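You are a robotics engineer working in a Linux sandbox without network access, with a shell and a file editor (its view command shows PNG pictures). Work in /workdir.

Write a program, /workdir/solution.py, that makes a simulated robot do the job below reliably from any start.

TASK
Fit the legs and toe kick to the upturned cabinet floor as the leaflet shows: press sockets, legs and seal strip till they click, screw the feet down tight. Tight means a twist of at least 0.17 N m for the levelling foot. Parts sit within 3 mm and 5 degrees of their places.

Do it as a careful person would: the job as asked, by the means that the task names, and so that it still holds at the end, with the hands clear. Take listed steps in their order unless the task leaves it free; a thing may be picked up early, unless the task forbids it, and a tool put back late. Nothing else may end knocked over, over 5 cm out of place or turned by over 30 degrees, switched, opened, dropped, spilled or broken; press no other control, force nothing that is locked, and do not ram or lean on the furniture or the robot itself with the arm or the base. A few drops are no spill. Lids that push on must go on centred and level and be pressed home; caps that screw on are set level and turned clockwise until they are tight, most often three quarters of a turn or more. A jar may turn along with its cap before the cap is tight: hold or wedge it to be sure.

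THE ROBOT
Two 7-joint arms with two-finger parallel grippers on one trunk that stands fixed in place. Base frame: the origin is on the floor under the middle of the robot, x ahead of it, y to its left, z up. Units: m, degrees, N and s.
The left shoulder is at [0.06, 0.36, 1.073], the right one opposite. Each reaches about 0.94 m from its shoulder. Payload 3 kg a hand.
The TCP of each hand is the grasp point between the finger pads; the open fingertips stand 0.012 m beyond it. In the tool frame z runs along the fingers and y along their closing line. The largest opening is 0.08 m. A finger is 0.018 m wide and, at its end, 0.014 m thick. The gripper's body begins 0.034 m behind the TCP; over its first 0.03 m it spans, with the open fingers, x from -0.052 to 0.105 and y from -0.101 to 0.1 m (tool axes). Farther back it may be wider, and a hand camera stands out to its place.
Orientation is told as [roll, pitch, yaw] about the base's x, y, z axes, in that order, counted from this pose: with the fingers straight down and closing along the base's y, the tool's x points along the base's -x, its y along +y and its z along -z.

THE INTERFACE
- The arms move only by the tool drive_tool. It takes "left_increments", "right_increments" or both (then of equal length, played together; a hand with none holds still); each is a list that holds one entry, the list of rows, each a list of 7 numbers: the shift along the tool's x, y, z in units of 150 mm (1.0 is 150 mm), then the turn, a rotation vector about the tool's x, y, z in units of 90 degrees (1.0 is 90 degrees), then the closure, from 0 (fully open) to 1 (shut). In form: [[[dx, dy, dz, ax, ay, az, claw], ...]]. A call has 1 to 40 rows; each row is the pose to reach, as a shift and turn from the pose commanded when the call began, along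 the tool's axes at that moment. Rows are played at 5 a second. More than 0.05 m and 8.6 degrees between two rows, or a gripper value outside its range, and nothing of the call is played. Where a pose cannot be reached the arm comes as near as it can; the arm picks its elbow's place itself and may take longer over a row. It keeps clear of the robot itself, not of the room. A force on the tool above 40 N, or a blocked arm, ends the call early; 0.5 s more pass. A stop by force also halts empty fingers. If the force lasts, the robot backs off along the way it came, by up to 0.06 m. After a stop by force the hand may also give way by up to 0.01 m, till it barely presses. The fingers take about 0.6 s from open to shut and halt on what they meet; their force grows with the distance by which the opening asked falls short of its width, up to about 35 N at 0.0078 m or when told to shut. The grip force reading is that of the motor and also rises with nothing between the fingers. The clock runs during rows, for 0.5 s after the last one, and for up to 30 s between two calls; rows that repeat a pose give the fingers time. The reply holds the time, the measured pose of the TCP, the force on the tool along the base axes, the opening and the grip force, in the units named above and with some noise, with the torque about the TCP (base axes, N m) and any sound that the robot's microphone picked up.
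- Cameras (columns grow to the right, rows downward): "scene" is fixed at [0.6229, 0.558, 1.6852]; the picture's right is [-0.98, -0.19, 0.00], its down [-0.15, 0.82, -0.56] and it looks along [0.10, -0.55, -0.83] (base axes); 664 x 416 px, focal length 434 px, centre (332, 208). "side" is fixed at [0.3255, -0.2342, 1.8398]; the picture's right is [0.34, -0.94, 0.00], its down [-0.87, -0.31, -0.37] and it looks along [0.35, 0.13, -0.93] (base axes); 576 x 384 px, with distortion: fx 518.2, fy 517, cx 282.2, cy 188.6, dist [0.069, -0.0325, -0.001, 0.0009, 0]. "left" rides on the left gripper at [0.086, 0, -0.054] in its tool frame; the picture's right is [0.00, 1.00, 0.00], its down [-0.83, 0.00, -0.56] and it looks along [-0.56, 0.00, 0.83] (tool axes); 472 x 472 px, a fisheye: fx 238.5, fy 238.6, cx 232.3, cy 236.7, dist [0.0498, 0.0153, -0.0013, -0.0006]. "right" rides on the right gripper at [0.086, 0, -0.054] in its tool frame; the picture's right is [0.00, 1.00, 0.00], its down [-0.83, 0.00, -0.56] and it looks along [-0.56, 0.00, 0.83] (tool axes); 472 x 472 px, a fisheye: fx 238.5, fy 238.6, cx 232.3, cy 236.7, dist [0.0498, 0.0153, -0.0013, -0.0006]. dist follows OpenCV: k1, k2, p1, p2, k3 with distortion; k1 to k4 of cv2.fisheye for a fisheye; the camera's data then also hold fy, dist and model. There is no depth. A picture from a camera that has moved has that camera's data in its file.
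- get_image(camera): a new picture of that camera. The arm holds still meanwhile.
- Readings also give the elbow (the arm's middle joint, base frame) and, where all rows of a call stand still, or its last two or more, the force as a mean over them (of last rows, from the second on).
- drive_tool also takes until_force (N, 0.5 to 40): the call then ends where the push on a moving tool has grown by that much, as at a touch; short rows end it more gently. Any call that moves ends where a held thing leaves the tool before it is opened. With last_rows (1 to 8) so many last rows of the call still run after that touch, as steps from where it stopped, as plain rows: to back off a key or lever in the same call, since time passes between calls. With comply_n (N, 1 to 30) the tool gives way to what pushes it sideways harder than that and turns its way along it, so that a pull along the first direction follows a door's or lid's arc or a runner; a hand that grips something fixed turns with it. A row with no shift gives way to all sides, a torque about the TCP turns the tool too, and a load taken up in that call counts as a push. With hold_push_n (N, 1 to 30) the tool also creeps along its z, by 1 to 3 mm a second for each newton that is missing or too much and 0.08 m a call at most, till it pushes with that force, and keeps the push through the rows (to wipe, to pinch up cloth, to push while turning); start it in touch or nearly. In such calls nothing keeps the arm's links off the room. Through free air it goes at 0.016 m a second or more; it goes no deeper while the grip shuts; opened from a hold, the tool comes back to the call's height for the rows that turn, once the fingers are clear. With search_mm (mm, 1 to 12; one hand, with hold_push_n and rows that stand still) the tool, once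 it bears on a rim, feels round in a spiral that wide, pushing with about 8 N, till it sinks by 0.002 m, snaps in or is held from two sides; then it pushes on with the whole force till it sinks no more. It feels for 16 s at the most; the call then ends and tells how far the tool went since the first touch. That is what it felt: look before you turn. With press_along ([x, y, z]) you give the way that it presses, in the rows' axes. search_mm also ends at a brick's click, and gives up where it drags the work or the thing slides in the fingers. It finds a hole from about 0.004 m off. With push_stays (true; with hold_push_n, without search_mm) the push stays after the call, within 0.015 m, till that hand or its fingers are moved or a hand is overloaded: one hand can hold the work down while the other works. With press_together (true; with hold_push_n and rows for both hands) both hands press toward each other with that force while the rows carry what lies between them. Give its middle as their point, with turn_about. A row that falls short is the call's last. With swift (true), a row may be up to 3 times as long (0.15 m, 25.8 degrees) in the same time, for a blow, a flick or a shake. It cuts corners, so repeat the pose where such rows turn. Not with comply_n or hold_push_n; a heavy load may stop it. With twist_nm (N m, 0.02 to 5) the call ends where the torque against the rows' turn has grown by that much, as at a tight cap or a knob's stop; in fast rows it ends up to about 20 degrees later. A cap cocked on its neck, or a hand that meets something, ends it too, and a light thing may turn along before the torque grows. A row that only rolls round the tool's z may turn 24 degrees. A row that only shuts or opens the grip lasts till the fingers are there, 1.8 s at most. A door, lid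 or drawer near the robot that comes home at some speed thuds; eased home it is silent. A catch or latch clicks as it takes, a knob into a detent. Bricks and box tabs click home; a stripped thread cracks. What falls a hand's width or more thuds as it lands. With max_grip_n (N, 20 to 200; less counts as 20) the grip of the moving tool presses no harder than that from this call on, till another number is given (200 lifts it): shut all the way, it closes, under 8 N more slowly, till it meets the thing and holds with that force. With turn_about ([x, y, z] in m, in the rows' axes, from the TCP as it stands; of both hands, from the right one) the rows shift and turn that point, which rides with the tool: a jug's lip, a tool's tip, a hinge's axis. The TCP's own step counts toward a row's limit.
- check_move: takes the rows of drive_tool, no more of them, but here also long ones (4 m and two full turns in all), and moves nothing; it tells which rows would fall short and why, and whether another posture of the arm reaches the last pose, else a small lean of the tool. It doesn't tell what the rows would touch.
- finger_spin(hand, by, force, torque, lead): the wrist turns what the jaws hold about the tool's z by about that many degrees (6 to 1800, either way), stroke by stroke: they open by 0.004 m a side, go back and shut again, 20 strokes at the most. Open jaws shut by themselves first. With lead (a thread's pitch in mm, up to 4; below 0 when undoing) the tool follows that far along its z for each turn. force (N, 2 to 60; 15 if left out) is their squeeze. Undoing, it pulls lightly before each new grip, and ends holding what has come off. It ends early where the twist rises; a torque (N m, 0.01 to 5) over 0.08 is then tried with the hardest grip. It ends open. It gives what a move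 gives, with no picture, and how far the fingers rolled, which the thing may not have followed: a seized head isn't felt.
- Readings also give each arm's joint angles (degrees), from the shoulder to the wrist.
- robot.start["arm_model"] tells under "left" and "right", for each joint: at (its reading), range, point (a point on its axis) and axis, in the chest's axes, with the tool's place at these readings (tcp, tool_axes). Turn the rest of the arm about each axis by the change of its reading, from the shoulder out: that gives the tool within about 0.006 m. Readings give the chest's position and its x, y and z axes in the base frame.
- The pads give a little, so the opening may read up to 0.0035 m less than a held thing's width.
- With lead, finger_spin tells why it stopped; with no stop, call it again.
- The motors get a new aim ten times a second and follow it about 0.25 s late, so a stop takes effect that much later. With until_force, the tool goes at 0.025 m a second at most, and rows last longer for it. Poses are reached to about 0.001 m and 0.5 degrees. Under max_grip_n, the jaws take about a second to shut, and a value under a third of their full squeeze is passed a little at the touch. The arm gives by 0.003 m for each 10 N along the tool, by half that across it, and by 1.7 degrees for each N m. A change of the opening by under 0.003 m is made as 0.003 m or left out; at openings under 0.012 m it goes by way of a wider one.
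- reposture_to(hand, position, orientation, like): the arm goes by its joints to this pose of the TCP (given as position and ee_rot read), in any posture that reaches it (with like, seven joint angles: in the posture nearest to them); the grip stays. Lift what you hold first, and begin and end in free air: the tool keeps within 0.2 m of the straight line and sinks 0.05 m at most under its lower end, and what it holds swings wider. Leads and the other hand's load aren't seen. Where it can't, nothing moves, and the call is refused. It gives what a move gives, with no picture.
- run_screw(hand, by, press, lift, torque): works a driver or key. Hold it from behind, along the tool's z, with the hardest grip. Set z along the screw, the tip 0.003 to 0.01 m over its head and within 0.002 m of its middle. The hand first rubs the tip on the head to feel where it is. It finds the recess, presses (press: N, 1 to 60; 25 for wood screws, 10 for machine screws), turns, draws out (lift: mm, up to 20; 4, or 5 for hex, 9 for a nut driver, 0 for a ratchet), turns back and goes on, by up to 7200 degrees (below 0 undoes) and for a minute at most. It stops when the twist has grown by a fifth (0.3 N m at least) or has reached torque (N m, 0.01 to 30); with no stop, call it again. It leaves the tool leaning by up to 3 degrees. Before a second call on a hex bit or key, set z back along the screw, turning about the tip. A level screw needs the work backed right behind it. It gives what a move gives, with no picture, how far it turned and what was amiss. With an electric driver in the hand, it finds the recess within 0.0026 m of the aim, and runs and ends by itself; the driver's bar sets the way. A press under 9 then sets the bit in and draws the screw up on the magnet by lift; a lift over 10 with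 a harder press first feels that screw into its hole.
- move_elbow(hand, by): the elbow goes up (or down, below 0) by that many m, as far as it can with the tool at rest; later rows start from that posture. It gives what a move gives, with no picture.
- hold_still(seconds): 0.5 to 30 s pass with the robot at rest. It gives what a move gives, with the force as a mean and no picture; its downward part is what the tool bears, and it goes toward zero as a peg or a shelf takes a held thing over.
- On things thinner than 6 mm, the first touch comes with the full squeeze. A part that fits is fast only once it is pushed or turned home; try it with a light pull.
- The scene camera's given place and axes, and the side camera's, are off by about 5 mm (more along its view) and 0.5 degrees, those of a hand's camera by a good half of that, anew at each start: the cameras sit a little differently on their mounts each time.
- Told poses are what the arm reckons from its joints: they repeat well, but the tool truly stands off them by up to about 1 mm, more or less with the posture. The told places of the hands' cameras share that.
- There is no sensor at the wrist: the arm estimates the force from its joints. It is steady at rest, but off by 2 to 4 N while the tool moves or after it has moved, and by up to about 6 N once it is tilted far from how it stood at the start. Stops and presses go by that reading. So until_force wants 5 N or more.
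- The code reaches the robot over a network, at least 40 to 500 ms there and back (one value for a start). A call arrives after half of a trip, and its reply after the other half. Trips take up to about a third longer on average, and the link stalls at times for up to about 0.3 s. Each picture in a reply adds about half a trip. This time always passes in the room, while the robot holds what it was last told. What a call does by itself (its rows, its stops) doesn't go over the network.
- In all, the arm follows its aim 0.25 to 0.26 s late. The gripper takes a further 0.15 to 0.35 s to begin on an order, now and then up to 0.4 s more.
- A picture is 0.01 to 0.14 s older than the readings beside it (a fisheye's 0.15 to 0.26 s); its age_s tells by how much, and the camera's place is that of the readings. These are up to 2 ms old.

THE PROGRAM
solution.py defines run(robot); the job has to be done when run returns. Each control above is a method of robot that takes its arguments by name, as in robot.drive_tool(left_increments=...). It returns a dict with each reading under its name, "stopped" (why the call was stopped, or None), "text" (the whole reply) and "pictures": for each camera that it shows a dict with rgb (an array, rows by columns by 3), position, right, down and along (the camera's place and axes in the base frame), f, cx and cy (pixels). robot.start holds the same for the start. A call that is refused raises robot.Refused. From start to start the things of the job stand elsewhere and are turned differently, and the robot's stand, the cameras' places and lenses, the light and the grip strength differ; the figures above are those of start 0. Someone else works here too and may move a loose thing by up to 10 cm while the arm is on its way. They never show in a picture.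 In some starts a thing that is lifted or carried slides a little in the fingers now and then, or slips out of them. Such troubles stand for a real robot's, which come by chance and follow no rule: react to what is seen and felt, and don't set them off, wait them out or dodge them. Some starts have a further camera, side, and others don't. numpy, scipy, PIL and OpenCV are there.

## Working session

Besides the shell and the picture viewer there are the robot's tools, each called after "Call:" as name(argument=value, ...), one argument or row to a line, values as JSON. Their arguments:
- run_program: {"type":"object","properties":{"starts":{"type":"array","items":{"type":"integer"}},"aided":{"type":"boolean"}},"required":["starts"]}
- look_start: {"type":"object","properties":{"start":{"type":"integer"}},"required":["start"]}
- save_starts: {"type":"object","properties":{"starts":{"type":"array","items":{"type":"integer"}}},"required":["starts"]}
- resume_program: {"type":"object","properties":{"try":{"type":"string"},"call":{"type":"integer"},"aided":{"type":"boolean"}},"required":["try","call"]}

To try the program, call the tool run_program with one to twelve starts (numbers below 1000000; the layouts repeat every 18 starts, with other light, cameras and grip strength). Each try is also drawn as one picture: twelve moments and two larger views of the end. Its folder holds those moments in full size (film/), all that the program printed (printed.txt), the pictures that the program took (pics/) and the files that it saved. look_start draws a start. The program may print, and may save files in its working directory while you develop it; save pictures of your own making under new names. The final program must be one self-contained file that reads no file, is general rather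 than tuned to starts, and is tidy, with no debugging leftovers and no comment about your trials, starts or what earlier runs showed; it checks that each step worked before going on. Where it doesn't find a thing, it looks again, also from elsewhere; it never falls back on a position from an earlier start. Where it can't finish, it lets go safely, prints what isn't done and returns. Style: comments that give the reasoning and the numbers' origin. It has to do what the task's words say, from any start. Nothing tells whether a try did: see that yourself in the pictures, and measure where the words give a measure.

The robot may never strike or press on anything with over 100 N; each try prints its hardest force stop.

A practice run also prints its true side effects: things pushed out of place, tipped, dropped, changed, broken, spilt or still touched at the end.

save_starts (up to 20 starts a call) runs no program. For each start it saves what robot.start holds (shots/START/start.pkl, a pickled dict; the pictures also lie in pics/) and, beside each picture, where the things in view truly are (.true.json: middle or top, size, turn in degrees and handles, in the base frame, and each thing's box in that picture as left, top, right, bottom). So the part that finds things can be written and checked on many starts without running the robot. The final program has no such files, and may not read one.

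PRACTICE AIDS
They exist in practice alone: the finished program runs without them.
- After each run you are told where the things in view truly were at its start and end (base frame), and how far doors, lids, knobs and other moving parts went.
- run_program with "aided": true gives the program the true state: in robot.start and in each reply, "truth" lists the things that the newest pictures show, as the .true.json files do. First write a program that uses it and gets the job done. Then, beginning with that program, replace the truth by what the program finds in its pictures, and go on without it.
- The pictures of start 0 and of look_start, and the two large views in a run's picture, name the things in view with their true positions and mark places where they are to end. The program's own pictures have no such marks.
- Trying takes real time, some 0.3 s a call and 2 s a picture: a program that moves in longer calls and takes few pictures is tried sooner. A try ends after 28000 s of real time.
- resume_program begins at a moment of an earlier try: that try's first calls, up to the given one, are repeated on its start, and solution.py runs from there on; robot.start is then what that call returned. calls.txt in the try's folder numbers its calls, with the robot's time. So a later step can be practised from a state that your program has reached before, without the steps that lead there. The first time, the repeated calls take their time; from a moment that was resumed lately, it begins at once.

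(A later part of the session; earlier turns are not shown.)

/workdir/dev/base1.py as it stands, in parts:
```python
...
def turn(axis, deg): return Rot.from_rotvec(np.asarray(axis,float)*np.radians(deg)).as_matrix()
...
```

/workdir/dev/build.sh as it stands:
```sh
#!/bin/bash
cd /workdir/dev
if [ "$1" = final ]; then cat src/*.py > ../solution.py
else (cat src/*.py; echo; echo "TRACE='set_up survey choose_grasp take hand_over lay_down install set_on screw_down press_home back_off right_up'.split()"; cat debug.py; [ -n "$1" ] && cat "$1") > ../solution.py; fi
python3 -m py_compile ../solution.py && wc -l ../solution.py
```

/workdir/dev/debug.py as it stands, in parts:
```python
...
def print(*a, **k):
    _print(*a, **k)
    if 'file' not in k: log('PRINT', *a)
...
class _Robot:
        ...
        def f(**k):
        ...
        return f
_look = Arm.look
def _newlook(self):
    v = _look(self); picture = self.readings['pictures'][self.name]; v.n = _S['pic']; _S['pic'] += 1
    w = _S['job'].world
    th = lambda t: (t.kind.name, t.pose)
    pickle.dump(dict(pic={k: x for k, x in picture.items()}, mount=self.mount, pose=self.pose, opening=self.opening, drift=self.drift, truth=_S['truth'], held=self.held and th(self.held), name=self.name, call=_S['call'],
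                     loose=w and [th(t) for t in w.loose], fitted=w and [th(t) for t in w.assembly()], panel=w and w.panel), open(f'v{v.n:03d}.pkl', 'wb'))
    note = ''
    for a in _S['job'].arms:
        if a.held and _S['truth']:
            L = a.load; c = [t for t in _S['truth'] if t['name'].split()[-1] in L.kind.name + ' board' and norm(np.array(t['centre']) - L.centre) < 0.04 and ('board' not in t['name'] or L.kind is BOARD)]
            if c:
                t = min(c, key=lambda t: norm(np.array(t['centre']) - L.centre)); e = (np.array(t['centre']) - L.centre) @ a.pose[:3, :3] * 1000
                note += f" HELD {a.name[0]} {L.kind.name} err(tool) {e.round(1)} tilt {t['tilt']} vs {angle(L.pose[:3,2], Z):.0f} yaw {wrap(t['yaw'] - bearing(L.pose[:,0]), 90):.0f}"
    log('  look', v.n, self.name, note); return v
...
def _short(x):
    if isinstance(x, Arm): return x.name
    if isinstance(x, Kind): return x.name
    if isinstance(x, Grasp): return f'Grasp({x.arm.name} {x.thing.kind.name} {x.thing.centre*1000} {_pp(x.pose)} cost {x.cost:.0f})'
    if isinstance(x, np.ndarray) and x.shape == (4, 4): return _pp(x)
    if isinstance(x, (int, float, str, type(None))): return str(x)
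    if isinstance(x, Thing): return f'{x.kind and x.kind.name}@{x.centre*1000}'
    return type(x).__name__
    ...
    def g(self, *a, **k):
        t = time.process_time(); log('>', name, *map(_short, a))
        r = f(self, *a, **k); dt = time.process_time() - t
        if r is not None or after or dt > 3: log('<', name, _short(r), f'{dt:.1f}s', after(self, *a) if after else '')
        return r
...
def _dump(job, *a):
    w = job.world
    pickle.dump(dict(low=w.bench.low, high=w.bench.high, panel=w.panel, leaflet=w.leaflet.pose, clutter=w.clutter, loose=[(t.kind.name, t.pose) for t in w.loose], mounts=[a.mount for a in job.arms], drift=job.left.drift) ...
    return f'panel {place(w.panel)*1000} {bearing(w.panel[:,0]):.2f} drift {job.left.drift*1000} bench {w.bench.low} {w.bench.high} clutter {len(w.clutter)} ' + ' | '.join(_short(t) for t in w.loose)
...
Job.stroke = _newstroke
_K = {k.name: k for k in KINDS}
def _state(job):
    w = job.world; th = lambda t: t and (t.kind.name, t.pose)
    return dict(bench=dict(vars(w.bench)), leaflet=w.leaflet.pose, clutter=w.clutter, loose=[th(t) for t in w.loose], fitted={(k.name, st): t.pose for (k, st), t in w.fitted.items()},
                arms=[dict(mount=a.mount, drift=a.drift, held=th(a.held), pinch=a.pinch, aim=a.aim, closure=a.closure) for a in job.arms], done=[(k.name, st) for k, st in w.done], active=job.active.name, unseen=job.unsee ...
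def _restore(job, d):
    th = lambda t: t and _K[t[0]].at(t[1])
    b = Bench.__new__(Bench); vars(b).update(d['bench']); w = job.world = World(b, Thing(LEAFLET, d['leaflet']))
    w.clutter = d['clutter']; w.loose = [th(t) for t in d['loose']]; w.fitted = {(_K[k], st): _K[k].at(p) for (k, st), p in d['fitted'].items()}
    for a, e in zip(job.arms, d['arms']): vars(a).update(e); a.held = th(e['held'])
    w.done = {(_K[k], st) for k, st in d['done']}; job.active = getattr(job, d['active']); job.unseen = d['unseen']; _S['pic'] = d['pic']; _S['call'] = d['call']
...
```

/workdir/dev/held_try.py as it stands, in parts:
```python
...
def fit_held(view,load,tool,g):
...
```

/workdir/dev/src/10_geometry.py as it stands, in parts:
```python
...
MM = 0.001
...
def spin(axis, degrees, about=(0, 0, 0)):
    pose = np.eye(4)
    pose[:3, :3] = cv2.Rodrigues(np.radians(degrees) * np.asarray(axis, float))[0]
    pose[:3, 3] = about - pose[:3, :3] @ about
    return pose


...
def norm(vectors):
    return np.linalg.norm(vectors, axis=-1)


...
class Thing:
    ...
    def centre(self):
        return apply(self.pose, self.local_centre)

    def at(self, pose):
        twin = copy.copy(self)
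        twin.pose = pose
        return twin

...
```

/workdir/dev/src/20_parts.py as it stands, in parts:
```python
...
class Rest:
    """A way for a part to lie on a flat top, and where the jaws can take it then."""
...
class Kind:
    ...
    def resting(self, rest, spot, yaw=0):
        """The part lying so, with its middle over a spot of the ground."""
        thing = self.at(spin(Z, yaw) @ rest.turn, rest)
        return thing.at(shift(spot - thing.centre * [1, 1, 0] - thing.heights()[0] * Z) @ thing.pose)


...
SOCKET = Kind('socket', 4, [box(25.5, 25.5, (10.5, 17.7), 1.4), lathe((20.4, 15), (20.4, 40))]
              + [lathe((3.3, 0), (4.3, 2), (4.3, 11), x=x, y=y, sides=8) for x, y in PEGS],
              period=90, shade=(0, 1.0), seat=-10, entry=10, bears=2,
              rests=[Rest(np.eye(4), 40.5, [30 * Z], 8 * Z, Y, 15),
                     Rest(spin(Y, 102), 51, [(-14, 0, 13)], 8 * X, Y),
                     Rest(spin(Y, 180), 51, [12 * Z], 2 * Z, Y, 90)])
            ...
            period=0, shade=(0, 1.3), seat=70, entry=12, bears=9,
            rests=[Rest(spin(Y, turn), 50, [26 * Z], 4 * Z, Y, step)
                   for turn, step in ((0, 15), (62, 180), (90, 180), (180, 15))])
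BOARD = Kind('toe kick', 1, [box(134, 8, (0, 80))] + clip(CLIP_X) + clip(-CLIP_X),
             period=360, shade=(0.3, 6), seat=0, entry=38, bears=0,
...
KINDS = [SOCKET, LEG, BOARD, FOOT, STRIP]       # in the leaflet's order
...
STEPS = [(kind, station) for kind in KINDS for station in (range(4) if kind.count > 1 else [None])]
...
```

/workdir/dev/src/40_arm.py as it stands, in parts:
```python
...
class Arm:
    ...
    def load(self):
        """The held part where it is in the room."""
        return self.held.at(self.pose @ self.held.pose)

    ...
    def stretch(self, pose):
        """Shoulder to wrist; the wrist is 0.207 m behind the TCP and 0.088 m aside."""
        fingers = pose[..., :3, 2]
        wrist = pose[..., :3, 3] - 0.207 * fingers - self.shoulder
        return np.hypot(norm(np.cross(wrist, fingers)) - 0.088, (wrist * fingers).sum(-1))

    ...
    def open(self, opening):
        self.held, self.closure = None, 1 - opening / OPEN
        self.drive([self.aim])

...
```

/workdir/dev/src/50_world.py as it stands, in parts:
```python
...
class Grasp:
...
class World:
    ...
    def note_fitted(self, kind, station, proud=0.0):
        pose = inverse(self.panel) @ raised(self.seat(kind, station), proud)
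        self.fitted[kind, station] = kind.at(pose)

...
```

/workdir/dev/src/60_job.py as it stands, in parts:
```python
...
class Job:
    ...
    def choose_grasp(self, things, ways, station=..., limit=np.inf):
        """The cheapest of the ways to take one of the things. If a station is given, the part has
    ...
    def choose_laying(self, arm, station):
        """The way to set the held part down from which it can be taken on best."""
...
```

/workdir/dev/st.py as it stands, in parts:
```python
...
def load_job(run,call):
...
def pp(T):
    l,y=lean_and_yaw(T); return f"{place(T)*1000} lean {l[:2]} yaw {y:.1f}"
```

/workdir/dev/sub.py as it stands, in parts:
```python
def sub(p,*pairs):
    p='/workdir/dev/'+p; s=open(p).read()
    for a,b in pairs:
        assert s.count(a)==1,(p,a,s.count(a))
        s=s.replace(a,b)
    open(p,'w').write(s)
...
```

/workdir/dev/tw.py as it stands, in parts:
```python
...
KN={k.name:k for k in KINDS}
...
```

```bash
cd /workdir/dev; cat tw.py st.py lib.py t27.py t29.py held_try.py resume.sh B L C | cut -c1-260
```

```text
from lib import *
KN={k.name:k for k in KINDS}
def load_world(d):
    w=pickle.load(open(d+'/world.pkl','rb'))
    b=Bench.__new__(Bench); b.panel=w['panel']; b.height=b.panel[2,3]-0.018; b.low,b.high=w['low'],w['high']
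    W=World(b,Thing(LEAFLET,w['leaflet'])); W.clutter=w['clutter']; W.loose=[KN[n].at(p) for n,p in w['loose']]
    return W
def vload(d,n):
    r=pickle.load(open(f'{d}/v{n:03d}.pkl','rb')); v=View(r['pic'],r['mount'],r['pose'],r['opening']); v.r=r
    mk=lambda L:[KN[n].at(p) for n,p in L or []]
    v.loose,v.fitted=mk(r['loose']),mk(r['fitted']); v.held=r['held'] and KN[r['held'][0]].at(r['pose']@r['held'][1])
    return v
def plot_world(W,out='/workdir/v/a.png'):
    im=np.full((620,1250,3),255,np.uint8)
    f=lambda p:(int((0.65-p[1])*1000),int((1.08-p[0])*1000))
    c=W.cloud(); c=c[np.argsort(c[:,2])]
    for p in c: cv2.circle(im,f(p),2,tuple(int(x) for x in cv2.applyColorMap(np.uint8([[min(255,max(0,(p[2]-0.72)*2500))]]),cv2.COLORMAP_JET)[0,0]),-1)
    for p in W.clutter: cv2.circle(im,f(p),1,(0,0,0),-1)
    cv2.rectangle(im,f(W.bench.low),f(W.bench.high),(0,0,0)); cv2.imwrite(out,im)
from tw import *
class FakeRobot:
    Refused=RuntimeError
    def __init__(s):
        s.start={'chest position':[0,0,1.0731]}
        for n in ('left','right'): s.start.update({n+'_position':np.array([0.6,0.56 if n=='left' else -0.43,1.02]),n+'_ee_rot':[0,0,0],n+'_opening':0.08})
def load_job(run,call):
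    d=pickle.load(open(glob.glob(f'../runs/{run}*/s{call}.pkl')[0],'rb')); job=Job(FakeRobot())
    th=lambda t: t and KN[t[0]].at(t[1])
    b=Bench.__new__(Bench); vars(b).update(d['bench']); w=job.world=World(b,Thing(LEAFLET,d['leaflet']))
    w.clutter=d['clutter']; w.loose=[th(t) for t in d['loose']]; w.fitted={(KN[k],st):KN[k].at(p) for (k,st),p in d['fitted'].items()}
    w.done={(KN[k],st) for k,st in d['done']}
    for a,e in zip(job.arms,d['arms']):
        vars(a).update(e); a.held=th(e['held'])
        a.readings[a.name+'_position']=place(a.aim)+a.drift; a.readings[a.name+'_ee_rot']=Rotation.from_matrix(a.aim[:3,:3]@DOWN[:3,:3]).as_euler('xyz',degrees=True); a.readings[a.name+'_opening']=a.pinch if a.held else (1-a.closure)*OPEN
    job.active=getattr(job,d['active']); return job
def pp(T):
    l,y=lean_and_yaw(T); return f"{place(T)*1000} lean {l[:2]} yaw {y:.1f}"
import glob,pickle,os,sys
def load(upto='99'):
    src=''.join(open(f).read() for f in sorted(glob.glob('/workdir/dev/src/*.py')) if os.path.basename(f)[:2]<=upto)
    g={'__name__':'__main__'}; open('/tmp/all.py','w').write(src); exec(compile(src,'/tmp/all.py','exec'),g); return g
globals().update({k:v for k,v in load(os.environ.get('UPTO','99')).items() if not k.startswith('__')})
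np.set_printoptions(precision=2,suppress=True,linewidth=170)
def oldview(f,mount=np.zeros(6)):
    pic,p,R,o,t=pickle.load(open(f,'rb')); T=shift(p); T[:3,:3]=R
    return View(pic,mount,T,o)
NAMES={'leg socket':SOCKET,'cabinet leg':LEG,'levelling foot':FOOT,'toe kick board':BOARD,'floor seal strip':STRIP}
def from_truth(t):
    k=NAMES.get(t['name'])
    if k is None: return None
    x,y,z=t['centre']
    return k.resting(0,x,y,t['yaw'],0.72)
def draw(view,things,scale=2,others=(),crop=None,gamma=0.6,colour=(0,0,255)):
    im=cv2.resize((255*(view.rgb[...,::-1]/255.)**gamma).astype(np.uint8),None,fx=scale,fy=scale,interpolation=cv2.INTER_CUBIC)
    P=[]
    for t in things:
        p,o=t.outline(view.eye,max(norm(t.centre-view.eye)/240*2.5,0.0005)); p=p[view.shows(p,[x for x in (*things,*others) if x is not t])]
        for u in view.pixels(p): cv2.circle(im,tuple(np.round(((u+0.5)*scale-0.5)*16).astype(int)),12,colour,-1,cv2.LINE_AA,4); P.append(u)
    if crop and P:
        c=((np.min(P,0)+np.max(P,0))/2*scale).astype(int)
        im=cv2.getRectSubPix(im,(crop,crop),tuple(c.astype(float)))
    return cv2.rotate(im,cv2.ROTATE_180)
def montage(ims,cols,out='/workdir/v/a.png'):
    ims=list(ims)
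    while len(ims)%cols: ims.append(ims[0]*0)
    cv2.imwrite(out,np.vstack([np.hstack(ims[i:i+cols]) for i in range(0,len(ims),cols)]))
def label(im,text):
    im=np.ascontiguousarray(im); cv2.putText(im,text,(4,16),0,0.5,(0,255,255),1,cv2.LINE_AA); return im
import json
NOM=np.eye(4); NOM[:3,:3]=np.array([[0,1,0],[-0.8253,0,-0.5648],[-0.5648,0,0.8253]]).T; NOM[:3,3]=[0.086,0,-0.054]
def pngview(f,mount,opening):
    pic=json.load(open(f[:-4]+'.json')); pic['rgb']=cv2.imread(f)[...,::-1].copy()
    C=shift(pic['position']); C[:3,:3]=np.array([pic['right'],pic['down'],pic['along']]).T
    return View(pic,mount,C@inverse(NOM),opening)
from bench import *
from multiprocessing import Pool
def one(c):
    d,n,want=c; v=vload(d,n); th=min(v.loose,key=lambda t:norm(t.centre-want))
    others=[o for o in v.loose+v.fitted if o is not th]+[Thing(PANEL,v.r['panel'])]
    t=truth_of(v,th,0.008)
    me,s=judge([v],th,others)
    if t is None or abs(t['centre'][2]-th.centre[2])>0.004: return th.kind.name,None,None,s,d[-10:],n
    return th.kind.name,norm((th.centre-t['centre'])[:2])*1000,norm((me.centre-t['centre'])[:2])*1000,s,d[-10:],n
rows=Pool(4).map(one,list(hover_cases(sys.argv[1:])))
for k in KINDS:
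    a=np.array([r[1:4] for r in rows if r[0]==k.name and r[1] is not None])
    print(k.name,len(a),'before',np.percentile(a[:,0],[50,90,100]),'after',np.percentile(a[:,1],[50,90,100]),'sup',np.percentile(a[:,2],[0,10,50]),'| wrong',np.array([r[3] for r in rows if r[0]==k.name and r[1] is None]))
print([(r[4],r[5],r[0],round(r[2],1),round(float(r[3]),2)) for r in rows if r[1] is not None and (r[2]>2.5 or r[3]<0.6)])
# held fits from perturbed beliefs: error of the part's underside across and along its axis
from bench import *
from multiprocessing import Pool
import held_try
runs=['025','026','027']
def one(c):
    d,n=c; v=vload(d,n); L=v.held; tool_=v.r['pose']; t=truth_of(v,L,0.02)
    if t is None or L.kind in (BOARD,STRIP) or abs(v.r['held'][1][2,2])<0.7 or abs(t['tilt']-angle(L.pose[:3,2],Z))>1.6: return []
    # truth in this arm's reckoning: it reads about 1 mm high
    T=L.at(shift(np.array(t['centre'])+[0,0,0.001]-L.centre)@L.pose) if norm(L.centre-t['centre']-[0,0,0.001])>0.002 else L
    out=[]
    for name,s in dict(none=(0,0,0,0),xp=(3,0,0,0),xm=(-3,0,0,0),slide=(0,0,-3,0),big=(0,0,-7,0),swivel=(0,0,-1,6),swivel2=(0,0,-1,-6)).items():
        B=T.at(tool_@nudge(np.array([s[0]*MM,0,s[2]*MM,0,s[3],0]))@inverse(tool_)@T.pose)
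        f,sup=held_try.fit_held(v,B,tool_,globals())
        if sup<=0.5: f=B
        e=apply(inverse(T.pose),place(f.pose))*1000
        out.append((L.kind.name,name,norm(e[:2]),abs(e[2]),angle(f.pose[:3,2],T.pose[:3,2]),sup,d[-10:],n))
    return out
cases=list(held_cases(runs)); rows=sum(Pool(2).map(one,cases[::int(os.environ.get('STEP',1))]),[])
for k in ('socket','leg','foot'):
    print(k,sum(r[0]==k and r[1]=='none' for r in rows),'support',np.percentile([r[5] for r in rows if r[0]==k and r[1]=='none'],[0,5,50]))
    for name in ('none','xp','xm','slide','big','swivel','swivel2'):
        a=np.array([r[2:5] for r in rows if r[0]==k and r[1]==name]); print('  %-8s'%name,'across',np.percentile(a[:,0],[50,90,100]).round(1),'along',np.percentile(a[:,1],[50,90,100]).round(1),'tilt',np.percentile(a[:,2],[50,90,100]).round(1))
print([(r[6],r[7],r[0],round(float(r[2]),1),round(float(r[3]),1)) for r in rows if r[1]=='none' and (r[2]>2 or r[3]>3)])
import os,itertools,numpy as np
PEN=float(os.environ.get('PEN',0.02)); D=float(os.environ.get('D',1.2))
def fit_held(view,load,tool,g):
    SOCKET,Fit,nudge,inverse,MM,norm,apart=(g[k] for k in 'SOCKET Fit nudge inverse MM norm apart'.split())
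    roll = 2 if load.kind is SOCKET else 0.3
    def fitted(slip):
        guess = load.at(tool @ nudge(slip) @ inverse(tool) @ load.pose)
        fit = Fit([view], [guess], np.multiply([D,0.5,D,0.3,1.0,roll], [MM, MM, MM, 1, 1, 1]), tool, (), (2,1.2,0.8))
        m=slip+fit.step
        return fit.support-PEN*norm([m[0]/MM,m[2]/MM*0.7,m[4]*0.7]), guess.at(fit.motion @ guess.pose), fit.support
    best=fitted(np.zeros(6))
    if best[0]<0.9:
        best=max([best]+[fitted(np.array([a*MM,0,d*MM,0,t,0])) for a,d,t in itertools.product((0,3,-3),(0,3.5,7),(0,5,-5))],key=lambda e:e[0])
    return best[1],best[2]
#!/bin/bash
# resume.sh 025_start4 CALL [extra.py] : builds a solution that restores the job's state at that call
cd /workdir/dev
python3 - "$1" "$2" > /tmp/resume_extra.py <<'PY'
import sys,glob,base64,zlib
d=open(glob.glob(f'/workdir/runs/{sys.argv[1]}*/s{sys.argv[2]}.pkl')[0],'rb').read()
print("import base64,zlib\nJob.set_up=lambda job:_restore(job,pickle.loads(zlib.decompress(base64.b64decode(%r))))"%base64.b64encode(zlib.compress(d)).decode())
PY
[ -n "$3" ] && cat "$3" >> /tmp/resume_extra.py
./build.sh /tmp/resume_extra.py
#!/bin/bash
# brief log
./L "$@" | grep -v "ADVANCE\|> choose\|> take\|> install\|> set_on\|sight_seat\|press_home\|back_off\|set_up" | sed 's/  */ /g' | cut -c1-${W:-170}
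#!/bin/bash
# L rundir [from] [to] : log without the calls
grep -v "^\[.*\]     \. \|survey\|   look [0-9]* [a-z]* $\|choose_grasp list" /workdir/runs/$1*/log.txt | awk -v a=${2:-0} -v b=${3:-99999} '{s=substr($0,2,4)+0; if(substr($0,1,1)!="[" || (s>=a && s<=b)) print}' | cut -c1-${W:-200}
#!/bin/bash
cat /workdir/runs/$1*/log.txt | awk -v a=${2:-0} -v b=${3:-99999} '{s=substr($0,2,4)+0; if(s>=a && s<=b) print}' | sed 's/  */ /g; s/stopped in row//; s/the force on the tool changed by as much as was asked.*/touch/' | cut -c1-${W:-230}
```

```bash
cd /workdir/dev; cat sub.py bench.py; python3 - <<'E'
from sub import *
sub('debug.py',("    th = lambda t: (t.kind.name, t.pose)\n    pickle","    th = _th\n    pickle"),
("_look = Arm.look\n","_K = {k.name: k for k in KINDS}\n_th = lambda t: t and (t.kind.name, t.pose, t.kind.rests.index(t.rest))\n_unth = lambda t: t and _K[t[0]].at(t[1], _K[t[0]].rests[t[2]])\n_look = Arm.look\n"),
("loose=[(t.kind.name, t.pose) for t in w.loose], mounts","loose=[_th(t) for t in w.loose], mounts"),
("w = job.world; th = lambda t: t and (t.kind.name, t.pose)","w = job.world; th = _th"),
("    th = lambda t: t and _K[t[0]].at(t[1])\n","    th = _unth\n"),
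("unseen=job.unseen, pic","unseen=job.unseen, first_things=[_th(t) for t in job.first_things if t.kind], pic"),
("return f'{x.kind and x.kind.name}@{x.centre*1000}'","return f'{x.kind and x.kind.name}{x.kind.rests.index(x.rest) or \"\"}@{(x.centre*1000).round(1)}'"),
("f'Grasp({x.arm.name} {x.thing.kind.name} {x.thing.centre*1000} ","f'Grasp({x.arm.name} {_short(x.thing)} {\"\" if x.square else \"AWKWARD \"}"),
)
sub('tw.py',("def load_world","def unth(t,held=False):\n    if not t: return None\n    k=KN[t[0]]\n    if len(t)>2: return k.at(t[1],k.rests[t[2]])\n    return k.at(t[1], k.rests[0] if held else min(k.rests,key=lambda r:abs(r.turn[2,2]-t[1][2,2])))\ndef load_world"),
("[KN[n].at(p) for n,p in w['loose']]","[unth(t) for t in w['loose']]"),
("mk=lambda L:[KN[n].at(p) for n,p in L or []]","mk=lambda L:[unth(t) for t in L or []]"),
("v.held=r['held'] and KN[r['held'][0]].at(r['pose']@r['held'][1])","v.held=r['held'] and unth(r['held'],True).at(r['pose']@r['held'][1])"))
sub('st.py',("th=lambda t: t and KN[t[0]].at(t[1])","th=unth"),("a.held=th(e['held'])","a.held=th(e['held'],True)"))
sub('lib.py',("return k.resting(0,x,y,t['yaw'],0.72)","return k.resting(k.rests[k.delivered],np.array([x,y,0.72]),t['yaw'])"))
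open('held_try.py','w').write("def fit_held(view,load,tool,g): return g['fit_held'](view,load,tool)\n")
E
./build.sh; time python3 t27.py 026 027
```

```text
def sub(p,*pairs):
    p='/workdir/dev/'+p; s=open(p).read()
    for a,b in pairs:
        assert s.count(a)==1,(p,a,s.count(a))
        s=s.replace(a,b)
    open(p,'w').write(s)
def between(p,start,end,new):
    p='/workdir/dev/'+p; s=open(p).read(); assert s.count(start)==1,(start,s.count(start))
    a=s.index(start); b=s.index(end,a) if end else len(s)
    open(p,'w').write(s[:a]+new+s[b:])
# cases for benchmarks: hover looks and held looks, with truth
from tw import *
import re
def truth_of(v,th,within=0.03):
    c=[t for t in v.r['truth'] or [] if NAMES.get(t['name']) is th.kind and norm(np.array(t['centre'])-th.centre)<within]
    return min(c,key=lambda t:norm(np.array(t['centre'])-th.centre)) if c else None
def hover_cases(runs):
    for d in sorted(sum((glob.glob('../runs/'+r+'*') for r in runs),[])):
        want=None; count={}
        for l in open(d+'/log.txt'):
            m=re.search(r'> take Grasp\((\w+) ([a-z ]+) \[(.*?)\]',l)
            if m: want=np.array(m.group(3).split(),float)/1000; name=m.group(2)
            m=re.search(r'  look (\d+)',l)
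            if m and want is not None:
                count[name]=count.get(name,0)+1
                if count[name]<=(6 if name!='seal strip' else 4): yield d,int(m.group(1)),want
                want=None
def held_cases(runs):
    for d in sorted(sum((glob.glob('../runs/'+r+'*') for r in runs),[])):
        for l in open(d+'/log.txt'):
            m=re.search(r'  look (\d+) (\w)\w+ +HELD (\w)',l)
            if m and m.group(2)==m.group(3): yield d,int(m.group(1))
1850 ../solution.py
socket 35 before [1.19 2.14 3.06] after [0.71 1.28 2.07] sup [0.71 0.83 0.91] | wrong [0.   0.14 0.3 ]
leg 27 before [0.82 2.88 6.87] after [0.67 1.25 2.08] sup [0.82 0.89 0.95] | wrong [0.96 0.98]
toe kick 6 before [1.23 1.77 2.21] after [0.69 1.98 2.62] sup [0.73 0.76 0.79] | wrong []
foot 18 before [1.06 1.86 2.24] after [1.08 2.05 3.98] sup [0.67 0.71 0.8 ] | wrong [0.48 0.51]
seal strip 8 before [0.87 1.39 1.6 ] after [0.4  0.66 0.73] sup [0.94 0.96 0.99] | wrong [0.]
[('027_start3', 64, 'foot', np.float64(4.0), 0.91), ('027_start6', 57, 'toe kick', np.float64(2.6), 0.73)]
real	0m5.918s
user	0m10.289s
sys	0m0.680s
```

```bash
cd /workdir/dev; time STEP=2 python3 t29.py; nproc
```

```text
socket 34 support [0.83 0.84 0.95]
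  none     across [0.4 1.1 1.5] along [0.3 0.5 1.3] tilt [0.2 0.6 0.8]
  xp       across [0.4 1.2 1.5] along [0.3 0.6 1.3] tilt [0.2 0.6 1.3]
  xm       across [0.4 1.3 1.5] along [0.2 0.8 1.5] tilt [0.2 0.7 2.2]
  slide    across [0.5 1.2 1.6] along [0.3 0.7 1.3] tilt [0.3 0.7 3. ]
  big      across [0.4 1.2 1.5] along [0.3 0.6 1.4] tilt [0.3 0.7 3. ]
  swivel   across [0.5 1.4 1.9] along [0.3 0.7 1.5] tilt [0.4 0.8 3.7]
  swivel2  across [0.5 1.  1.3] along [0.2 0.5 1.3] tilt [0.4 0.7 1.1]
leg 27 support [0.76 0.81 0.92]
  none     across [0.8 1.4 1.7] along [0.5 0.9 1.1] tilt [0.4 0.9 1.4]
  xp       across [0.7 1.5 1.9] along [0.7 1.  1.3] tilt [0.7 2.6 3.2]
  xm       across [0.8 1.5 1.8] along [0.5 0.8 1.2] tilt [0.6 1.  1.9]
  slide    across [0.7 1.5 1.7] along [0.5 0.9 1.2] tilt [0.5 1.2 3.3]
  big      across [0.8 1.4 1.9] along [0.8 1.  1.1] tilt [0.4 1.9 3.4]
  swivel   across [0.7 1.3 1.7] along [0.5 0.9 1. ] tilt [0.6 1.5 1.9]
  swivel2  across [0.8 1.7 2.2] along [0.6 1.  1.6] tilt [1.  3.2 3.7]
foot 19 support [0.79 0.82 0.92]
  none     across [0.3 2.3 2.7] along [0.3 0.9 1.7] tilt [0.3 0.5 3.3]
  xp       across [0.4 2.6 2.7] along [0.2 0.9 1.7] tilt [0.3 0.5 3.4]
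  xm       across [0.4 1.9 2.4] along [0.3 1.1 1.5] tilt [0.3 0.8 3.1]
  slide    across [0.8 2.6 2.9] along [0.3 1.1 1.9] tilt [0.2 0.7 3.4]
  big      across [0.8 2.5 3. ] along [0.3 1.1 1.9] tilt [0.2 0.5 3.4]
  swivel   across [0.8 2.4 2.9] along [0.3 1.  1.9] tilt [0.4 0.7 3.9]
  swivel2  across [0.3 2.3 2.7] along [0.4 0.9 1.7] tilt [0.5 0.9 1. ]
[('026_start0', 73, 'foot', 2.7, 1.7), ('026_start1', 88, 'foot', 2.2, 0.4), ('027_start3', 66, 'foot', 2.0, 1.1), ('027_start7', 53, 'foot', 2.5, 0.1)]
2
real	0m56.286s
user	1m41.418s
sys	0m0.542s
```

```bash
cd /workdir/dev; cat > t30.py <<'E'
# every rest of every kind on a free bench: is there a grasp, and a way on?
from st import *
import time
job=load_job('027_start2',sorted(int(f.split('/s')[-1][:-4]) for f in glob.glob('../runs/027_start2/s*.pkl'))[0])
w=job.world; w.loose=[]
for kind in KINDS:
    w.fitted={}
    for k,s in STEPS:
        if k is kind: station=s; break
        w.note_fitted(k,s)
    for ri,rest in enumerate(kind.rests):
        for spot,yaw in (((0.66,-0.36),20),((0.66,-0.36),110),((0.66,-0.36),200),((0.66,-0.36),290),((0.85,-0.4),150),((0.66,0.2),50)):
            t=time.time()
            th=kind.resting(rest,np.r_[spot,w.bench.height],yaw); w.loose=[th]
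            g=job.choose_grasp([th],square_grasps,station); how='direct'
            if not g: g=job.choose_grasp([th],square_grasps); how='any'
            if not g: g=job.choose_grasp([th],awkward_grasps); how='awk'
            txt=f'{kind.name} {ri} {spot} {yaw}: '
            if g:
                txt+=f'{how} {g.arm.name} cost {g.cost:.0f} '
                if how!='direct':
                    w.loose=[]; g.arm.held=g.held; g.arm.readings[g.arm.name+'_opening']=rest.width*MM
                    try:
                        pose,laid=job.choose_laying(g.arm,station); w.loose=[laid]
                        g2=job.choose_grasp([laid],square_grasps,station)
                        txt+=f'lay as {kind.rests.index(laid.rest)} at {laid.centre.round(2)} then {g2 and round(g2.cost)}'
                    except Trouble as e: txt+=str(e)
                    g.arm.held=None
            else: txt+='NONE'
            print(txt,f'{time.time()-t:.1f}s',flush=True)
E
time python3 t30.py
```

```text
socket 0 (0.66, -0.36) 20: direct right cost 27  0.4s
socket 0 (0.66, -0.36) 110: direct right cost 27  0.3s
socket 0 (0.66, -0.36) 200: direct right cost 27  0.3s
socket 0 (0.66, -0.36) 290: direct right cost 27  0.2s
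socket 0 (0.85, -0.4) 150: direct right cost 27  0.1s
socket 0 (0.66, 0.2) 50: direct left cost 20  0.3s
socket 1 (0.66, -0.36) 20: direct right cost 27  1.6s
socket 1 (0.66, -0.36) 110: direct right cost 28  1.5s
socket 1 (0.66, -0.36) 200: direct right cost 72  0.6s
socket 1 (0.66, -0.36) 290: direct right cost 30  1.6s
socket 1 (0.85, -0.4) 150: direct right cost 39  1.1s
socket 1 (0.66, 0.2) 50: direct left cost 33  3.0s
socket 2 (0.66, -0.36) 20: direct right cost 80  1.1s
socket 2 (0.66, -0.36) 110: direct right cost 80  1.1s
socket 2 (0.66, -0.36) 200: direct right cost 80  1.1s
socket 2 (0.66, -0.36) 290: direct right cost 80  1.1s
socket 2 (0.85, -0.4) 150: direct right cost 82  1.0s
socket 2 (0.66, 0.2) 50: direct left cost 85  2.0s
leg 0 (0.66, -0.36) 20: direct right cost 22  0.6s
leg 0 (0.66, -0.36) 110: direct right cost 22  0.5s
leg 0 (0.66, -0.36) 200: direct right cost 22  0.5s
leg 0 (0.66, -0.36) 290: direct right cost 22  0.5s
leg 0 (0.85, -0.4) 150: direct right cost 22  0.3s
leg 0 (0.66, 0.2) 50: direct left cost 16  0.5s
leg 1 (0.66, -0.36) 20: direct right cost 21  4.0s
leg 1 (0.66, -0.36) 110: direct right cost 22  4.0s
leg 1 (0.66, -0.36) 200: direct right cost 79  5.2s
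leg 1 (0.66, -0.36) 290: direct right cost 25  3.3s
leg 1 (0.85, -0.4) 150: direct right cost 41  2.2s
leg 1 (0.66, 0.2) 50: direct left cost 25  5.4s
toe kick 0 (0.66, -0.36) 20: any right cost 0 lay as 0 at [ 0.65 -0.34  0.76] then 13 0.4s
toe kick 0 (0.66, -0.36) 110: direct right cost 4  0.0s
toe kick 0 (0.66, -0.36) 200: direct right cost 1  0.0s
toe kick 0 (0.66, -0.36) 290: direct right cost 2  0.0s
toe kick 0 (0.85, -0.4) 150: direct right cost 23  0.0s
toe kick 0 (0.66, 0.2) 50: direct left cost 2  0.0s
toe kick 1 (0.66, -0.36) 20: any right cost 98 lay as 0 at [ 0.65 -0.34  0.76] then 13 0.2s
toe kick 1 (0.66, -0.36) 110: direct right cost 91  0.0s
toe kick 1 (0.66, -0.36) 200: direct right cost 89  0.0s
toe kick 1 (0.66, -0.36) 290: direct right cost 89  0.0s
toe kick 1 (0.85, -0.4) 150: direct right cost 90  0.0s
toe kick 1 (0.66, 0.2) 50: direct left cost 90  0.0s
toe kick 2 (0.66, -0.36) 20: direct right cost 14  0.4s
toe kick 2 (0.66, -0.36) 110: direct right cost 13  0.2s
toe kick 2 (0.66, -0.36) 200: direct right cost 13  0.4s
toe kick 2 (0.66, -0.36) 290: direct right cost 23  0.3s
toe kick 2 (0.85, -0.4) 150: direct right cost 12  0.2s
toe kick 2 (0.66, 0.2) 50: direct left cost 13  0.5s
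foot 0 (0.66, -0.36) 20: direct right cost 18  0.6s
foot 0 (0.66, -0.36) 110: direct right cost 18  0.5s
foot 0 (0.66, -0.36) 200: direct right cost 18  0.5s
foot 0 (0.66, -0.36) 290: direct right cost 18  0.5s
foot 0 (0.85, -0.4) 150: direct right cost 36  0.7s
foot 0 (0.66, 0.2) 50: direct left cost 15  0.5s
foot 1 (0.66, -0.36) 20: direct right cost 82  2.7s
foot 1 (0.66, -0.36) 110: any right cost 1 lay as 1 at [ 0.65 -0.36  0.74] then 82 40.8s
foot 1 (0.66, -0.36) 200: direct right cost 101  0.1s
foot 1 (0.66, -0.36) 290: direct right cost 84  2.6s
foot 1 (0.85, -0.4) 150: direct right cost 83  1.8s
foot 1 (0.66, 0.2) 50: direct left cost 83  3.4s
foot 2 (0.66, -0.36) 20: any right cost 0 lay as 1 at [ 0.65 -0.36  0.74] then 82 38.4s
foot 2 (0.66, -0.36) 110: any right cost 1 lay as 1 at [ 0.65 -0.36  0.74] then 82 37.4s
foot 2 (0.66, -0.36) 200: any right cost 0 lay as 1 at [ 0.65 -0.36  0.74] then 82 34.5s
foot 2 (0.66, -0.36) 290: any right cost 1 lay as 1 at [ 0.65 -0.36  0.74] then 82 36.6s
foot 2 (0.85, -0.4) 150: any right cost 8 lay as 1 at [ 0.65 -0.34  0.74] then 82 36.1s
foot 2 (0.66, 0.2) 50: any left cost 1 lay as 1 at [0.65 0.16 0.74] then 83 47.5s
foot 3 (0.66, -0.36) 20: any right cost 4 lay as 3 at [ 0.65 -0.34  0.74] then None 10.8s
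foot 3 (0.66, -0.36) 110: any right cost 4 lay as 3 at [ 0.65 -0.34  0.74] then None 10.8s
foot 3 (0.66, -0.36) 200: any right cost 4 lay as 3 at [ 0.65 -0.34  0.74] then None 10.8s
foot 3 (0.66, -0.36) 290: any right cost 4 lay as 3 at [ 0.65 -0.34  0.74] then None 10.5s
foot 3 (0.85, -0.4) 150: any right cost 17 lay as 3 at [ 0.65 -0.34  0.74] then None 9.4s
foot 3 (0.66, 0.2) 50: any left cost 4 lay as 3 at [0.65 0.16 0.74] then None 15.2s
seal strip 0 (0.66, -0.36) 20: direct right cost 11  0.3s
seal strip 0 (0.66, -0.36) 110: direct right cost 12  0.1s
seal strip 0 (0.66, -0.36) 200: direct right cost 11  0.0s
seal strip 0 (0.66, -0.36) 290: direct right cost 12  0.1s
seal strip 0 (0.85, -0.4) 150: direct right cost 13  0.0s
seal strip 0 (0.66, 0.2) 50: direct left cost 11  0.1s
seal strip 1 (0.66, -0.36) 20: direct right cost 24  1.4s
seal strip 1 (0.66, -0.36) 110: direct right cost 24  1.8s
seal strip 1 (0.66, -0.36) 200: direct right cost 22  1.0s
seal strip 1 (0.66, -0.36) 290: direct right cost 23  1.6s
seal strip 1 (0.85, -0.4) 150: direct right cost 25  0.9s
seal strip 1 (0.66, 0.2) 50: direct left cost 24  2.4s
real	6m51.236s
user	6m48.403s
sys	0m0.122s
```

```bash
cd /workdir/dev; python3 - <<'E'
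from sub import *
sub('src/20_parts.py',("""            rests=[Rest(spin(Y, turn), 50, [26 * Z], 4 * Z, Y, step)
                   for turn, step in ((0, 15), (62, 180), (90, 180), (180, 15))])
""","""            rests=[Rest(np.eye(4), 50, [26 * Z], 4 * Z, Y, 15), Rest(spin(Y, 62), 50, [26 * Z], 4 * Z, Y),
                   Rest(spin(Y, 90), 50, [26 * Z], 4 * Z, Y), Rest(spin(Y, 180), 31, [6 * Z], 3 * Z, Y, 15)])
"""))
E
sed -i 's/for ri,rest in enumerate(kind.rests):/for ri,rest in enumerate(kind.rests):\n        if len(sys.argv)>1 and f"{kind.name}{ri}" not in sys.argv[1:]: continue/' t30.py; python3 t30.py foot3
cat > t31.py <<'E'
from st import *
import time
job=load_job('027_start0',173); w=job.world
print([(t.kind.name,t.centre.round(3)) for t in w.loose if t.kind is SOCKET], list(w.fitted))
th=[t for t in w.loose if t.kind is SOCKET]
if not th: th=[SOCKET.resting(SOCKET.rests[0],np.array([0.969,0.366,w.bench.height]),10)]; w.loose+=th
for ways in (square_grasps,awkward_grasps):
    t=time.time(); g=job.choose_grasp(th,ways); print(g and (g.cost,pp(g.pose),g.held.centre*1000,g.arm.stretch(g.pose)),time.time()-t)
E
python3 t31.py
```

```text
foot 3 (0.66, -0.36) 20: direct right cost 81  6.8s
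foot 3 (0.66, -0.36) 110: direct right cost 81  6.5s
foot 3 (0.66, -0.36) 200: direct right cost 81  6.4s
foot 3 (0.66, -0.36) 290: direct right cost 81  6.3s
foot 3 (0.85, -0.4) 150: direct right cost 83  5.4s
foot 3 (0.66, 0.2) 50: direct right cost 83  11.7sTraceback (most recent call last):
  File "/workdir/dev/t31.py", line 3, in <module>
    job=load_job('027_start0',173); w=job.world
  File "/workdir/dev/st.py", line 8, in load_job
    d=pickle.load(open(glob.glob(f'../runs/{run}*/s{call}.pkl')[0],'rb')); job=Job(FakeRobot())
                       ~~~~~~~~~~~~~~~~~~~~~~~~~~~~~~~~~~~~~~~~^^^
IndexError: list index out of range
```

```bash
cd /workdir/dev; ls ../runs/027_start0*/s*.pkl | sed 's/.*\///' | tr '\n' ' '; ./B 027_start0 120 | head -40
```

```text
s109.pkl s119.pkl s127.pkl s165.pkl s175.pkl s69.pkl s77.pkl s85.pkl s97.pkl [ 122 207.1] look 28 left HELD l socket err(tool) [ 1.5 -0. 1.6] tilt 1 vs 0 yaw -1
[ 122 207.1] hold 28 socket moved [ 0.2 0.2 -0.2] 0.1 sup 0.95
[ 123 210.7] < set_on [643.73 9.93 761.17] lean [-0.12 0.09] yaw -73.9 0.2s z 764.1
[ 137 231.5] found 
[ 150 257.6] found 
[ 160 279.8] found leg@[915.71 249.85 737.2 ] 1.00 | leg@[800.5 577.55 737.2 ] 0.64
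[ 160 279.8] < choose_grasp Grasp(left socket [926.23 328.62 741. ] [924.38 328.9 755.89] lean [ -4.47 -29.67] yaw -8.6 cost 49) 0.0s 
[ 163 292.1] PRINT Trouble: the socket is not where it was.
[ 173 303.8] found socket@[968.68 365.55 741. ] 0.87
[ 173 303.8] PRINT Trouble: no socket is in sight and in reach.
[ 175 310.3] PRINT Trouble: no socket is in sight and in reach.
[ 175 310.3] PRINT Trouble: no socket is in sight and in reach.
[ 175 310.3] PRINT Trouble: no socket is in sight and in reach.
[ 175 310.3] PRINT Trouble: no socket is in sight and in reach.
[ 175 310.3] PRINT Trouble: no socket is in sight and in reach.
[ 175 310.3] PRINT Trouble: no socket is in sight and in reach.
[ 175 310.3] PRINT Trouble: no socket is in sight and in reach.
[ 175 310.3] PRINT Trouble: no socket is in sight and in reach.
[ 175 310.3] PRINT Trouble: no socket is in sight and in reach.
[ 175 310.3] PRINT Trouble: no socket is in sight and in reach.
[ 175 310.3] PRINT Trouble: no socket is in sight and in reach.
[ 175 310.3] PRINT Trouble: no socket is in sight and in reach.
[ 175 310.3] PRINT Trouble: no socket is in sight and in reach.
[ 175 310.3] PRINT Trouble: no socket is in sight and in reach.
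[ 175 310.3] PRINT Trouble: no socket is in sight and in reach.
[ 175 310.3] PRINT Trouble: no socket is in sight and in reach.
[ 175 310.3] PRINT Trouble: no socket is in sight and in reach.
[ 175 310.3] PRINT Trouble: no socket is in sight and in reach.
[ 177 333.0] PRINT Not done: socket, leg, leg, leg, leg, toe kick, foot, foot, foot, foot, seal strip.
[ 177 333.0] END cpu 106.222617873
```

```bash
cd /workdir/dev; sed -i 's/173/175/' t31.py; python3 t31.py; ls ../runs/027_start0*/ | head -80 | tr '\n' ' '; cat ../runs/027_start0*/printed.txt | tail -5
```

```text
[('socket', array([0.97, 0.37, 0.74]))] [(Kind(name='socket', count=4, solids=[<__main__.Solid object at 0x7f50175a2f90>, <__main__.Solid object at 0x7f50175fb4d0>, <__main__.Solid object at 0x7f50175fb390>, <__main__.Solid object at 0x7f50171e5480>, <__main__.Solid object at 0x7f50171e55b0>, <__main__.Solid object at 0x7f5017625a30>], period=90, shade=(0, 1.0), seat=-10, entry=10, bears=2, rests=[Rest(turn=array([[1., 0., 0., 0.],
       [0., 1., 0., 0.],
       [0., 0., 1., 0.],
       [0., 0., 0., 1.]]), width=40.5, handles=[array([ 0.,  0., 30.])], run=array([0., 0., 8.]), across=array([0., 1., 0.]), step=15), Rest(turn=array([[-0.21,  0.  ,  0.98,  0.  ],
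       [ 0.  ,  1.  ,  0.  ,  0.  ],
       [-0.98,  0.  , -0.21,  0.  ],
       [ 0.  ,  0.  ,  0.  ,  1.  ]]), width=51, handles=[(-14, 0, 13)], run=array([8., 0., 0.]), across=array([0., 1., 0.]), step=180), Rest(turn=array([[-1.,  0.,  0.,  0.],
       [ 0.,  1.,  0.,  0.],
       [-0.,  0., -1.,  0.],
       [ 0.,  0.,  0.,  1.]]), width=51, handles=[array([ 0.,  0., 12.])], run=array([0., 0., 2.]), across=array([0., 1., 0.]), step=90)], delivered=0), 0), (Kind(name='socket', count=4, solids=[<__main__.Solid object at 0x7f50175a2f90>, <__main__.Solid object at 0x7f50175fb4d0>, <__main__.Solid object at 0x7f50175fb390>, <__main__.Solid object at 0x7f50171e5480>, <__main__.Solid object at 0x7f50171e55b0>, <__main__.Solid object at 0x7f5017625a30>], period=90, shade=(0, 1.0), seat=-10, entry=10, bears=2, rests=[Rest(turn=array([[1., 0., 0., 0.],
       [0., 1., 0., 0.],
       [0., 0., 1., 0.],
       [0., 0., 0., 1.]]), width=40.5, handles=[array([ 0.,  0., 30.])], run=array([0., 0., 8.]), across=array([0., 1., 0.]), step=15), Rest(turn=array([[-0.21,  0.  ,  0.98,  0.  ],
       [ 0.  ,  1.  ,  0.  ,  0.  ],
       [-0.98,  0.  , -0.21,  0.  ],
       [ 0.  ,  0.  ,  0.  ,  1.  ]]), width=51, handles=[(-14, 0, 13)], run=array([8., 0., 0.]), across=array([0., 1., 0.]), step=180), Rest(turn=array([[-1.,  0.,  0.,  0.],
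       [ 0.,  1.,  0.,  0.],
       [-0.,  0., -1.,  0.],
       [ 0.,  0.,  0.,  1.]]), width=51, handles=[array([ 0.,  0., 12.])], run=array([0., 0., 2.]), across=array([0., 1., 0.]), step=90)], delivered=0), 1), (Kind(name='socket', count=4, solids=[<__main__.Solid object at 0x7f50175a2f90>, <__main__.Solid object at 0x7f50175fb4d0>, <__main__.Solid object at 0x7f50175fb390>, <__main__.Solid object at 0x7f50171e5480>, <__main__.Solid object at 0x7f50171e55b0>, <__main__.Solid object at 0x7f5017625a30>], period=90, shade=(0, 1.0), seat=-10, entry=10, bears=2, rests=[Rest(turn=array([[1., 0., 0., 0.],
       [0., 1., 0., 0.],
       [0., 0., 1., 0.],
       [0., 0., 0., 1.]]), width=40.5, handles=[array([ 0.,  0., 30.])], run=array([0., 0., 8.]), across=array([0., 1., 0.]), step=15), Rest(turn=array([[-0.21,  0.  ,  0.98,  0.  ],
       [ 0.  ,  1.  ,  0.  ,  0.  ],
       [-0.98,  0.  , -0.21,  0.  ],
       [ 0.  ,  0.  ,  0.  ,  1.  ]]), width=51, handles=[(-14, 0, 13)], run=array([8., 0., 0.]), across=array([0., 1., 0.]), step=180), Rest(turn=array([[-1.,  0.,  0.,  0.],
       [ 0.,  1.,  0.,  0.],
       [-0.,  0., -1.,  0.],
       [ 0.,  0.,  0.,  1.]]), width=51, handles=[array([ 0.,  0., 12.])], run=array([0., 0., 2.]), across=array([0., 1., 0.]), step=90)], delivered=0), 2)]
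None 0.4006469249725342
None 2.4397757053375244
calls.txt film film.png log.txt pics printed.txt s109.pkl s119.pkl s127.pkl s165.pkl s175.pkl s69.pkl s77.pkl s85.pkl s97.pkl solution.py v000.pkl v001.pkl v002.pkl v003.pkl v004.pkl v005.pkl v006.pkl v007.pkl v008.pkl v009.pkl v010.pkl v011.pkl v012.pkl v013.pkl v014.pkl v015.pkl v016.pkl v017.pkl v018.pkl v019.pkl v020.pkl v021.pkl v022.pkl v023.pkl v024.pkl v025.pkl v026.pkl v027.pkl v028.pkl v029.pkl v030.pkl v031.pkl v032.pkl v033.pkl v034.pkl v035.pkl v036.pkl v037.pkl v038.pkl v039.pkl v040.pkl v041.pkl world.pkl Trouble: no socket is in sight and in reach.
Trouble: no socket is in sight and in reach.
Trouble: no socket is in sight and in reach.
Trouble: no socket is in sight and in reach.
Not done: socket, leg, leg, leg, leg, toe kick, foot, foot, foot, foot, seal strip.
```

```bash
cd /workdir/dev; cat > t32.py <<'E'
# parts that appear on the bench at a place where none was seen at first
from tw import *
for d in sorted(sum((glob.glob('../runs/'+r+'*') for r in sys.argv[1:]),[])):
    seen=[]; out=[]
    fs=sorted(glob.glob(d+'/v*.pkl'))
    for i,f in enumerate(fs):
        r=pickle.load(open(f,'rb'))
        for t in r['truth'] or []:
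            c=np.array(t['centre'])
            if c[2]>0.765 or c[2]<0.7: continue
            near=[s for s in seen if s[0]==t['name'] and norm(s[1]-c)<0.008]
            if not near:
                seen.append((t['name'],c))
                if i>19 and not (t['name']=='leg socket' and abs(c[2]-0.748)<0.0015): out.append(f"v{i}/c{r['call']} {t['name']} {(c*1000).round()} tilt {t.get('tilt')}")
    print(d[-11:],*out,sep='\n   ')
E
python3 t32.py 025 026 027 | cut -c1-100; python3 -c "
import pickle;r=pickle.load(open('../runs/027_start0/v030.pkl','rb'));print(r['truth'][0])"
```

```text
/025_start4
   v99/c741 levelling foot [ 655. -339.  736.] tilt 0
   v105/c839 floor seal strip [ 664. -491.  765.] tilt 0
/026_start0
   v38/c166 catch strike [878. 495. 734.] tilt 0
   v39/c180 leg socket [693. -97. 758.] tilt 0
   v59/c331 cabinet leg [648. 171. 757.] tilt 0
   v64/c368 cabinet leg [648. 164. 736.] tilt 90
/026_start1
   v46/c189 leg socket [600. 308. 740.] tilt 0
   v65/c324 cabinet leg [ 589. -422.  757.] tilt 0
   v74/c407 cabinet leg [661. 170. 736.] tilt 90
   v148/c962 floor seal strip [ 679. -502.  765.] tilt 0
/027_start0
   v38/c163 leg socket [971. 362. 740.] tilt 0
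/027_start2
/027_start3
   v25/c106 leg socket [692. -81. 758.] tilt 0
   v47/c269 catch strike [878. 495. 734.] tilt 0
   v48/c284 cabinet leg [653. 155. 736.] tilt 90
/027_start5
   v28/c127 press-in bumper [928. 403. 735.] tilt 0
   v30/c148 leg socket [ 743. -145.  758.] tilt 0
/027_start6
   v22/c89 cabinet leg [666. 158. 736.] tilt 90
   v24/c108 leg socket [691. -95. 758.] tilt 0
   v129/c881 floor seal strip [ 664. -471.  765.] tilt 0
/027_start7
   v53/c342 leg socket [ 772. -181.  758.] tilt 3
   v53/c342 leg socket [773.   9. 758.] tilt 3
   v55/c386 cabinet leg [ 540. -383.  739.] tilt 84
   v55/c386 levelling foot [ 589. -373.  745.] tilt 84
{'name': 'toe kick board', 'centre': [0.692, -0.389, 0.76], 'size': [0.268, 0.066, 0.08], 'yaw': 180.0, 'tilt': 0, 'foot_top_z': [0.72, 0.8]}
```

```bash
cd /workdir/dev; grep -n "slipped" ../runs/027_start5*/log.txt | cut -c1-150; n=$(grep "slipped" ../runs/027_start5*/log.txt | head -1 | cut -c2-5); W=330 ./C 027_start5 $((n-6)) $((n+3))
```

```text
216:[ 154  297.3] PRINT Trouble: the socket slipped out of the right hand.
[ 148 286.4] look 30 right 
[ 149 288.2] . r 2 [ 742.9 -145.1 817.5] [0.4, -0.1, 89.3] F [-0.7, 0.0, 1.4] T [0.0, -0.22, 0.1] o 0.0533 0.1 J [ 3 50 18 84 -18 49 -62] Ey -0.32 sw 14 
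[ 150 290.8] . r 9 {'until_force': 7} [ 743.3 -144.9 772.9] [0.4, -0.1, 89.3] F [1.4, 0.4, -0.2] T [0.13, -0.05, 0.16] o 0.0533 0.0 J [ 4 55 17 82 -19 46 -62] Ey -0.31 sw 14 
[ 151 292.9] . r 2 {'max_grip_n': 200} [ 743.3 -144.9 773.2] [-0.2, 0.0, 89.3] F [0.8, 0.3, 0.7] T [0.1, -0.1, 0.13] o 0.0407 40.2 J [ 4 54 17 83 -19 46 -62] Ey -0.31 sw 13 
[ 152 294.5] . r 4 [ 742.9 -144.7 807.8] [-0.2, 0.0, 89.3] F [0.9, 0.5, 0.3] T [-0.02, -0.02, -0.01] o 0.0407 40.4 J [ 4 51 18 84 -18 48 -62] Ey -0.32 sw 13 
[ 153 294.5] look 31 right HELD r socket err(tool) [ 0.3 -0.1 1.1] tilt 0 vs 0 yaw -0
[ 153 294.5] hold 31 socket moved [-0.1 0.2 0. ] 0.0 sup 0.98
[ 153 294.5] ADVANCE socket 3
[ 153 294.5] > install right 3 [ 694.4 -231.07 762.88] lean [0.04 0.02] yaw 60.2 0
[ 153 294.5] > set_on right 3 [ 694.4 -231.07 762.88] lean [0.04 0.02] yaw 60.2
[ 154 297.3] . r 8 [ 694.1 -231.7 784.5] [-0.1, -0.2, 60.3] F [1.3, -0.6, 1.6] T [0.1, -0.11, 0.03] o 0.0 25.0 J [ 0 42 12 104 -13 36 -41] Ey -0.34 sw 8 STOP  8 (right hand): the held thing left the tool; the commanded pose is now the measured one
[ 154 297.3] PRINT Trouble: the socket slipped out of the right hand.
[ 154 297.3] > back_off
[ 155 298.7] . r 1 [ 694.1 -231.6 784.6] [-0.1, -0.2, 60.3] F [1.3, -0.5, 1.6] T [0.08, -0.1, 0.03] o 0.0351 0.0 J [ 0 42 12 104 -13 36 -41] Ey -0.34 sw 8 
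[ 156 300.1] . r 3 [ 694. -232. 834.1] [-0.1, -0.2, 60.3] F [-0.5, 1.0, 0.4] T [-0.07, -0.14, 0.07] o 0.0351 0.1 J [ -1 36 13 105 -12 40 -42] Ey -0.34 sw 8 
[ 156 300.1] ADVANCE socket 3
[ 156 300.1] > survey right [ 737.85 -135.71 739.1 ] lean [0. 0.] yaw -179.8 tuple
[ 157 302.2] . r 6 [ 690.7 -213.9 937.7] [2.2, 6.2, 20.0] F [0.9, 0.7, 1.9] T [-0.11, -0.04, 0.13] o 0.0351 0.1 J [ 5 29 8 97 -3 61 -5] Ey -0.33 sw 4 
```

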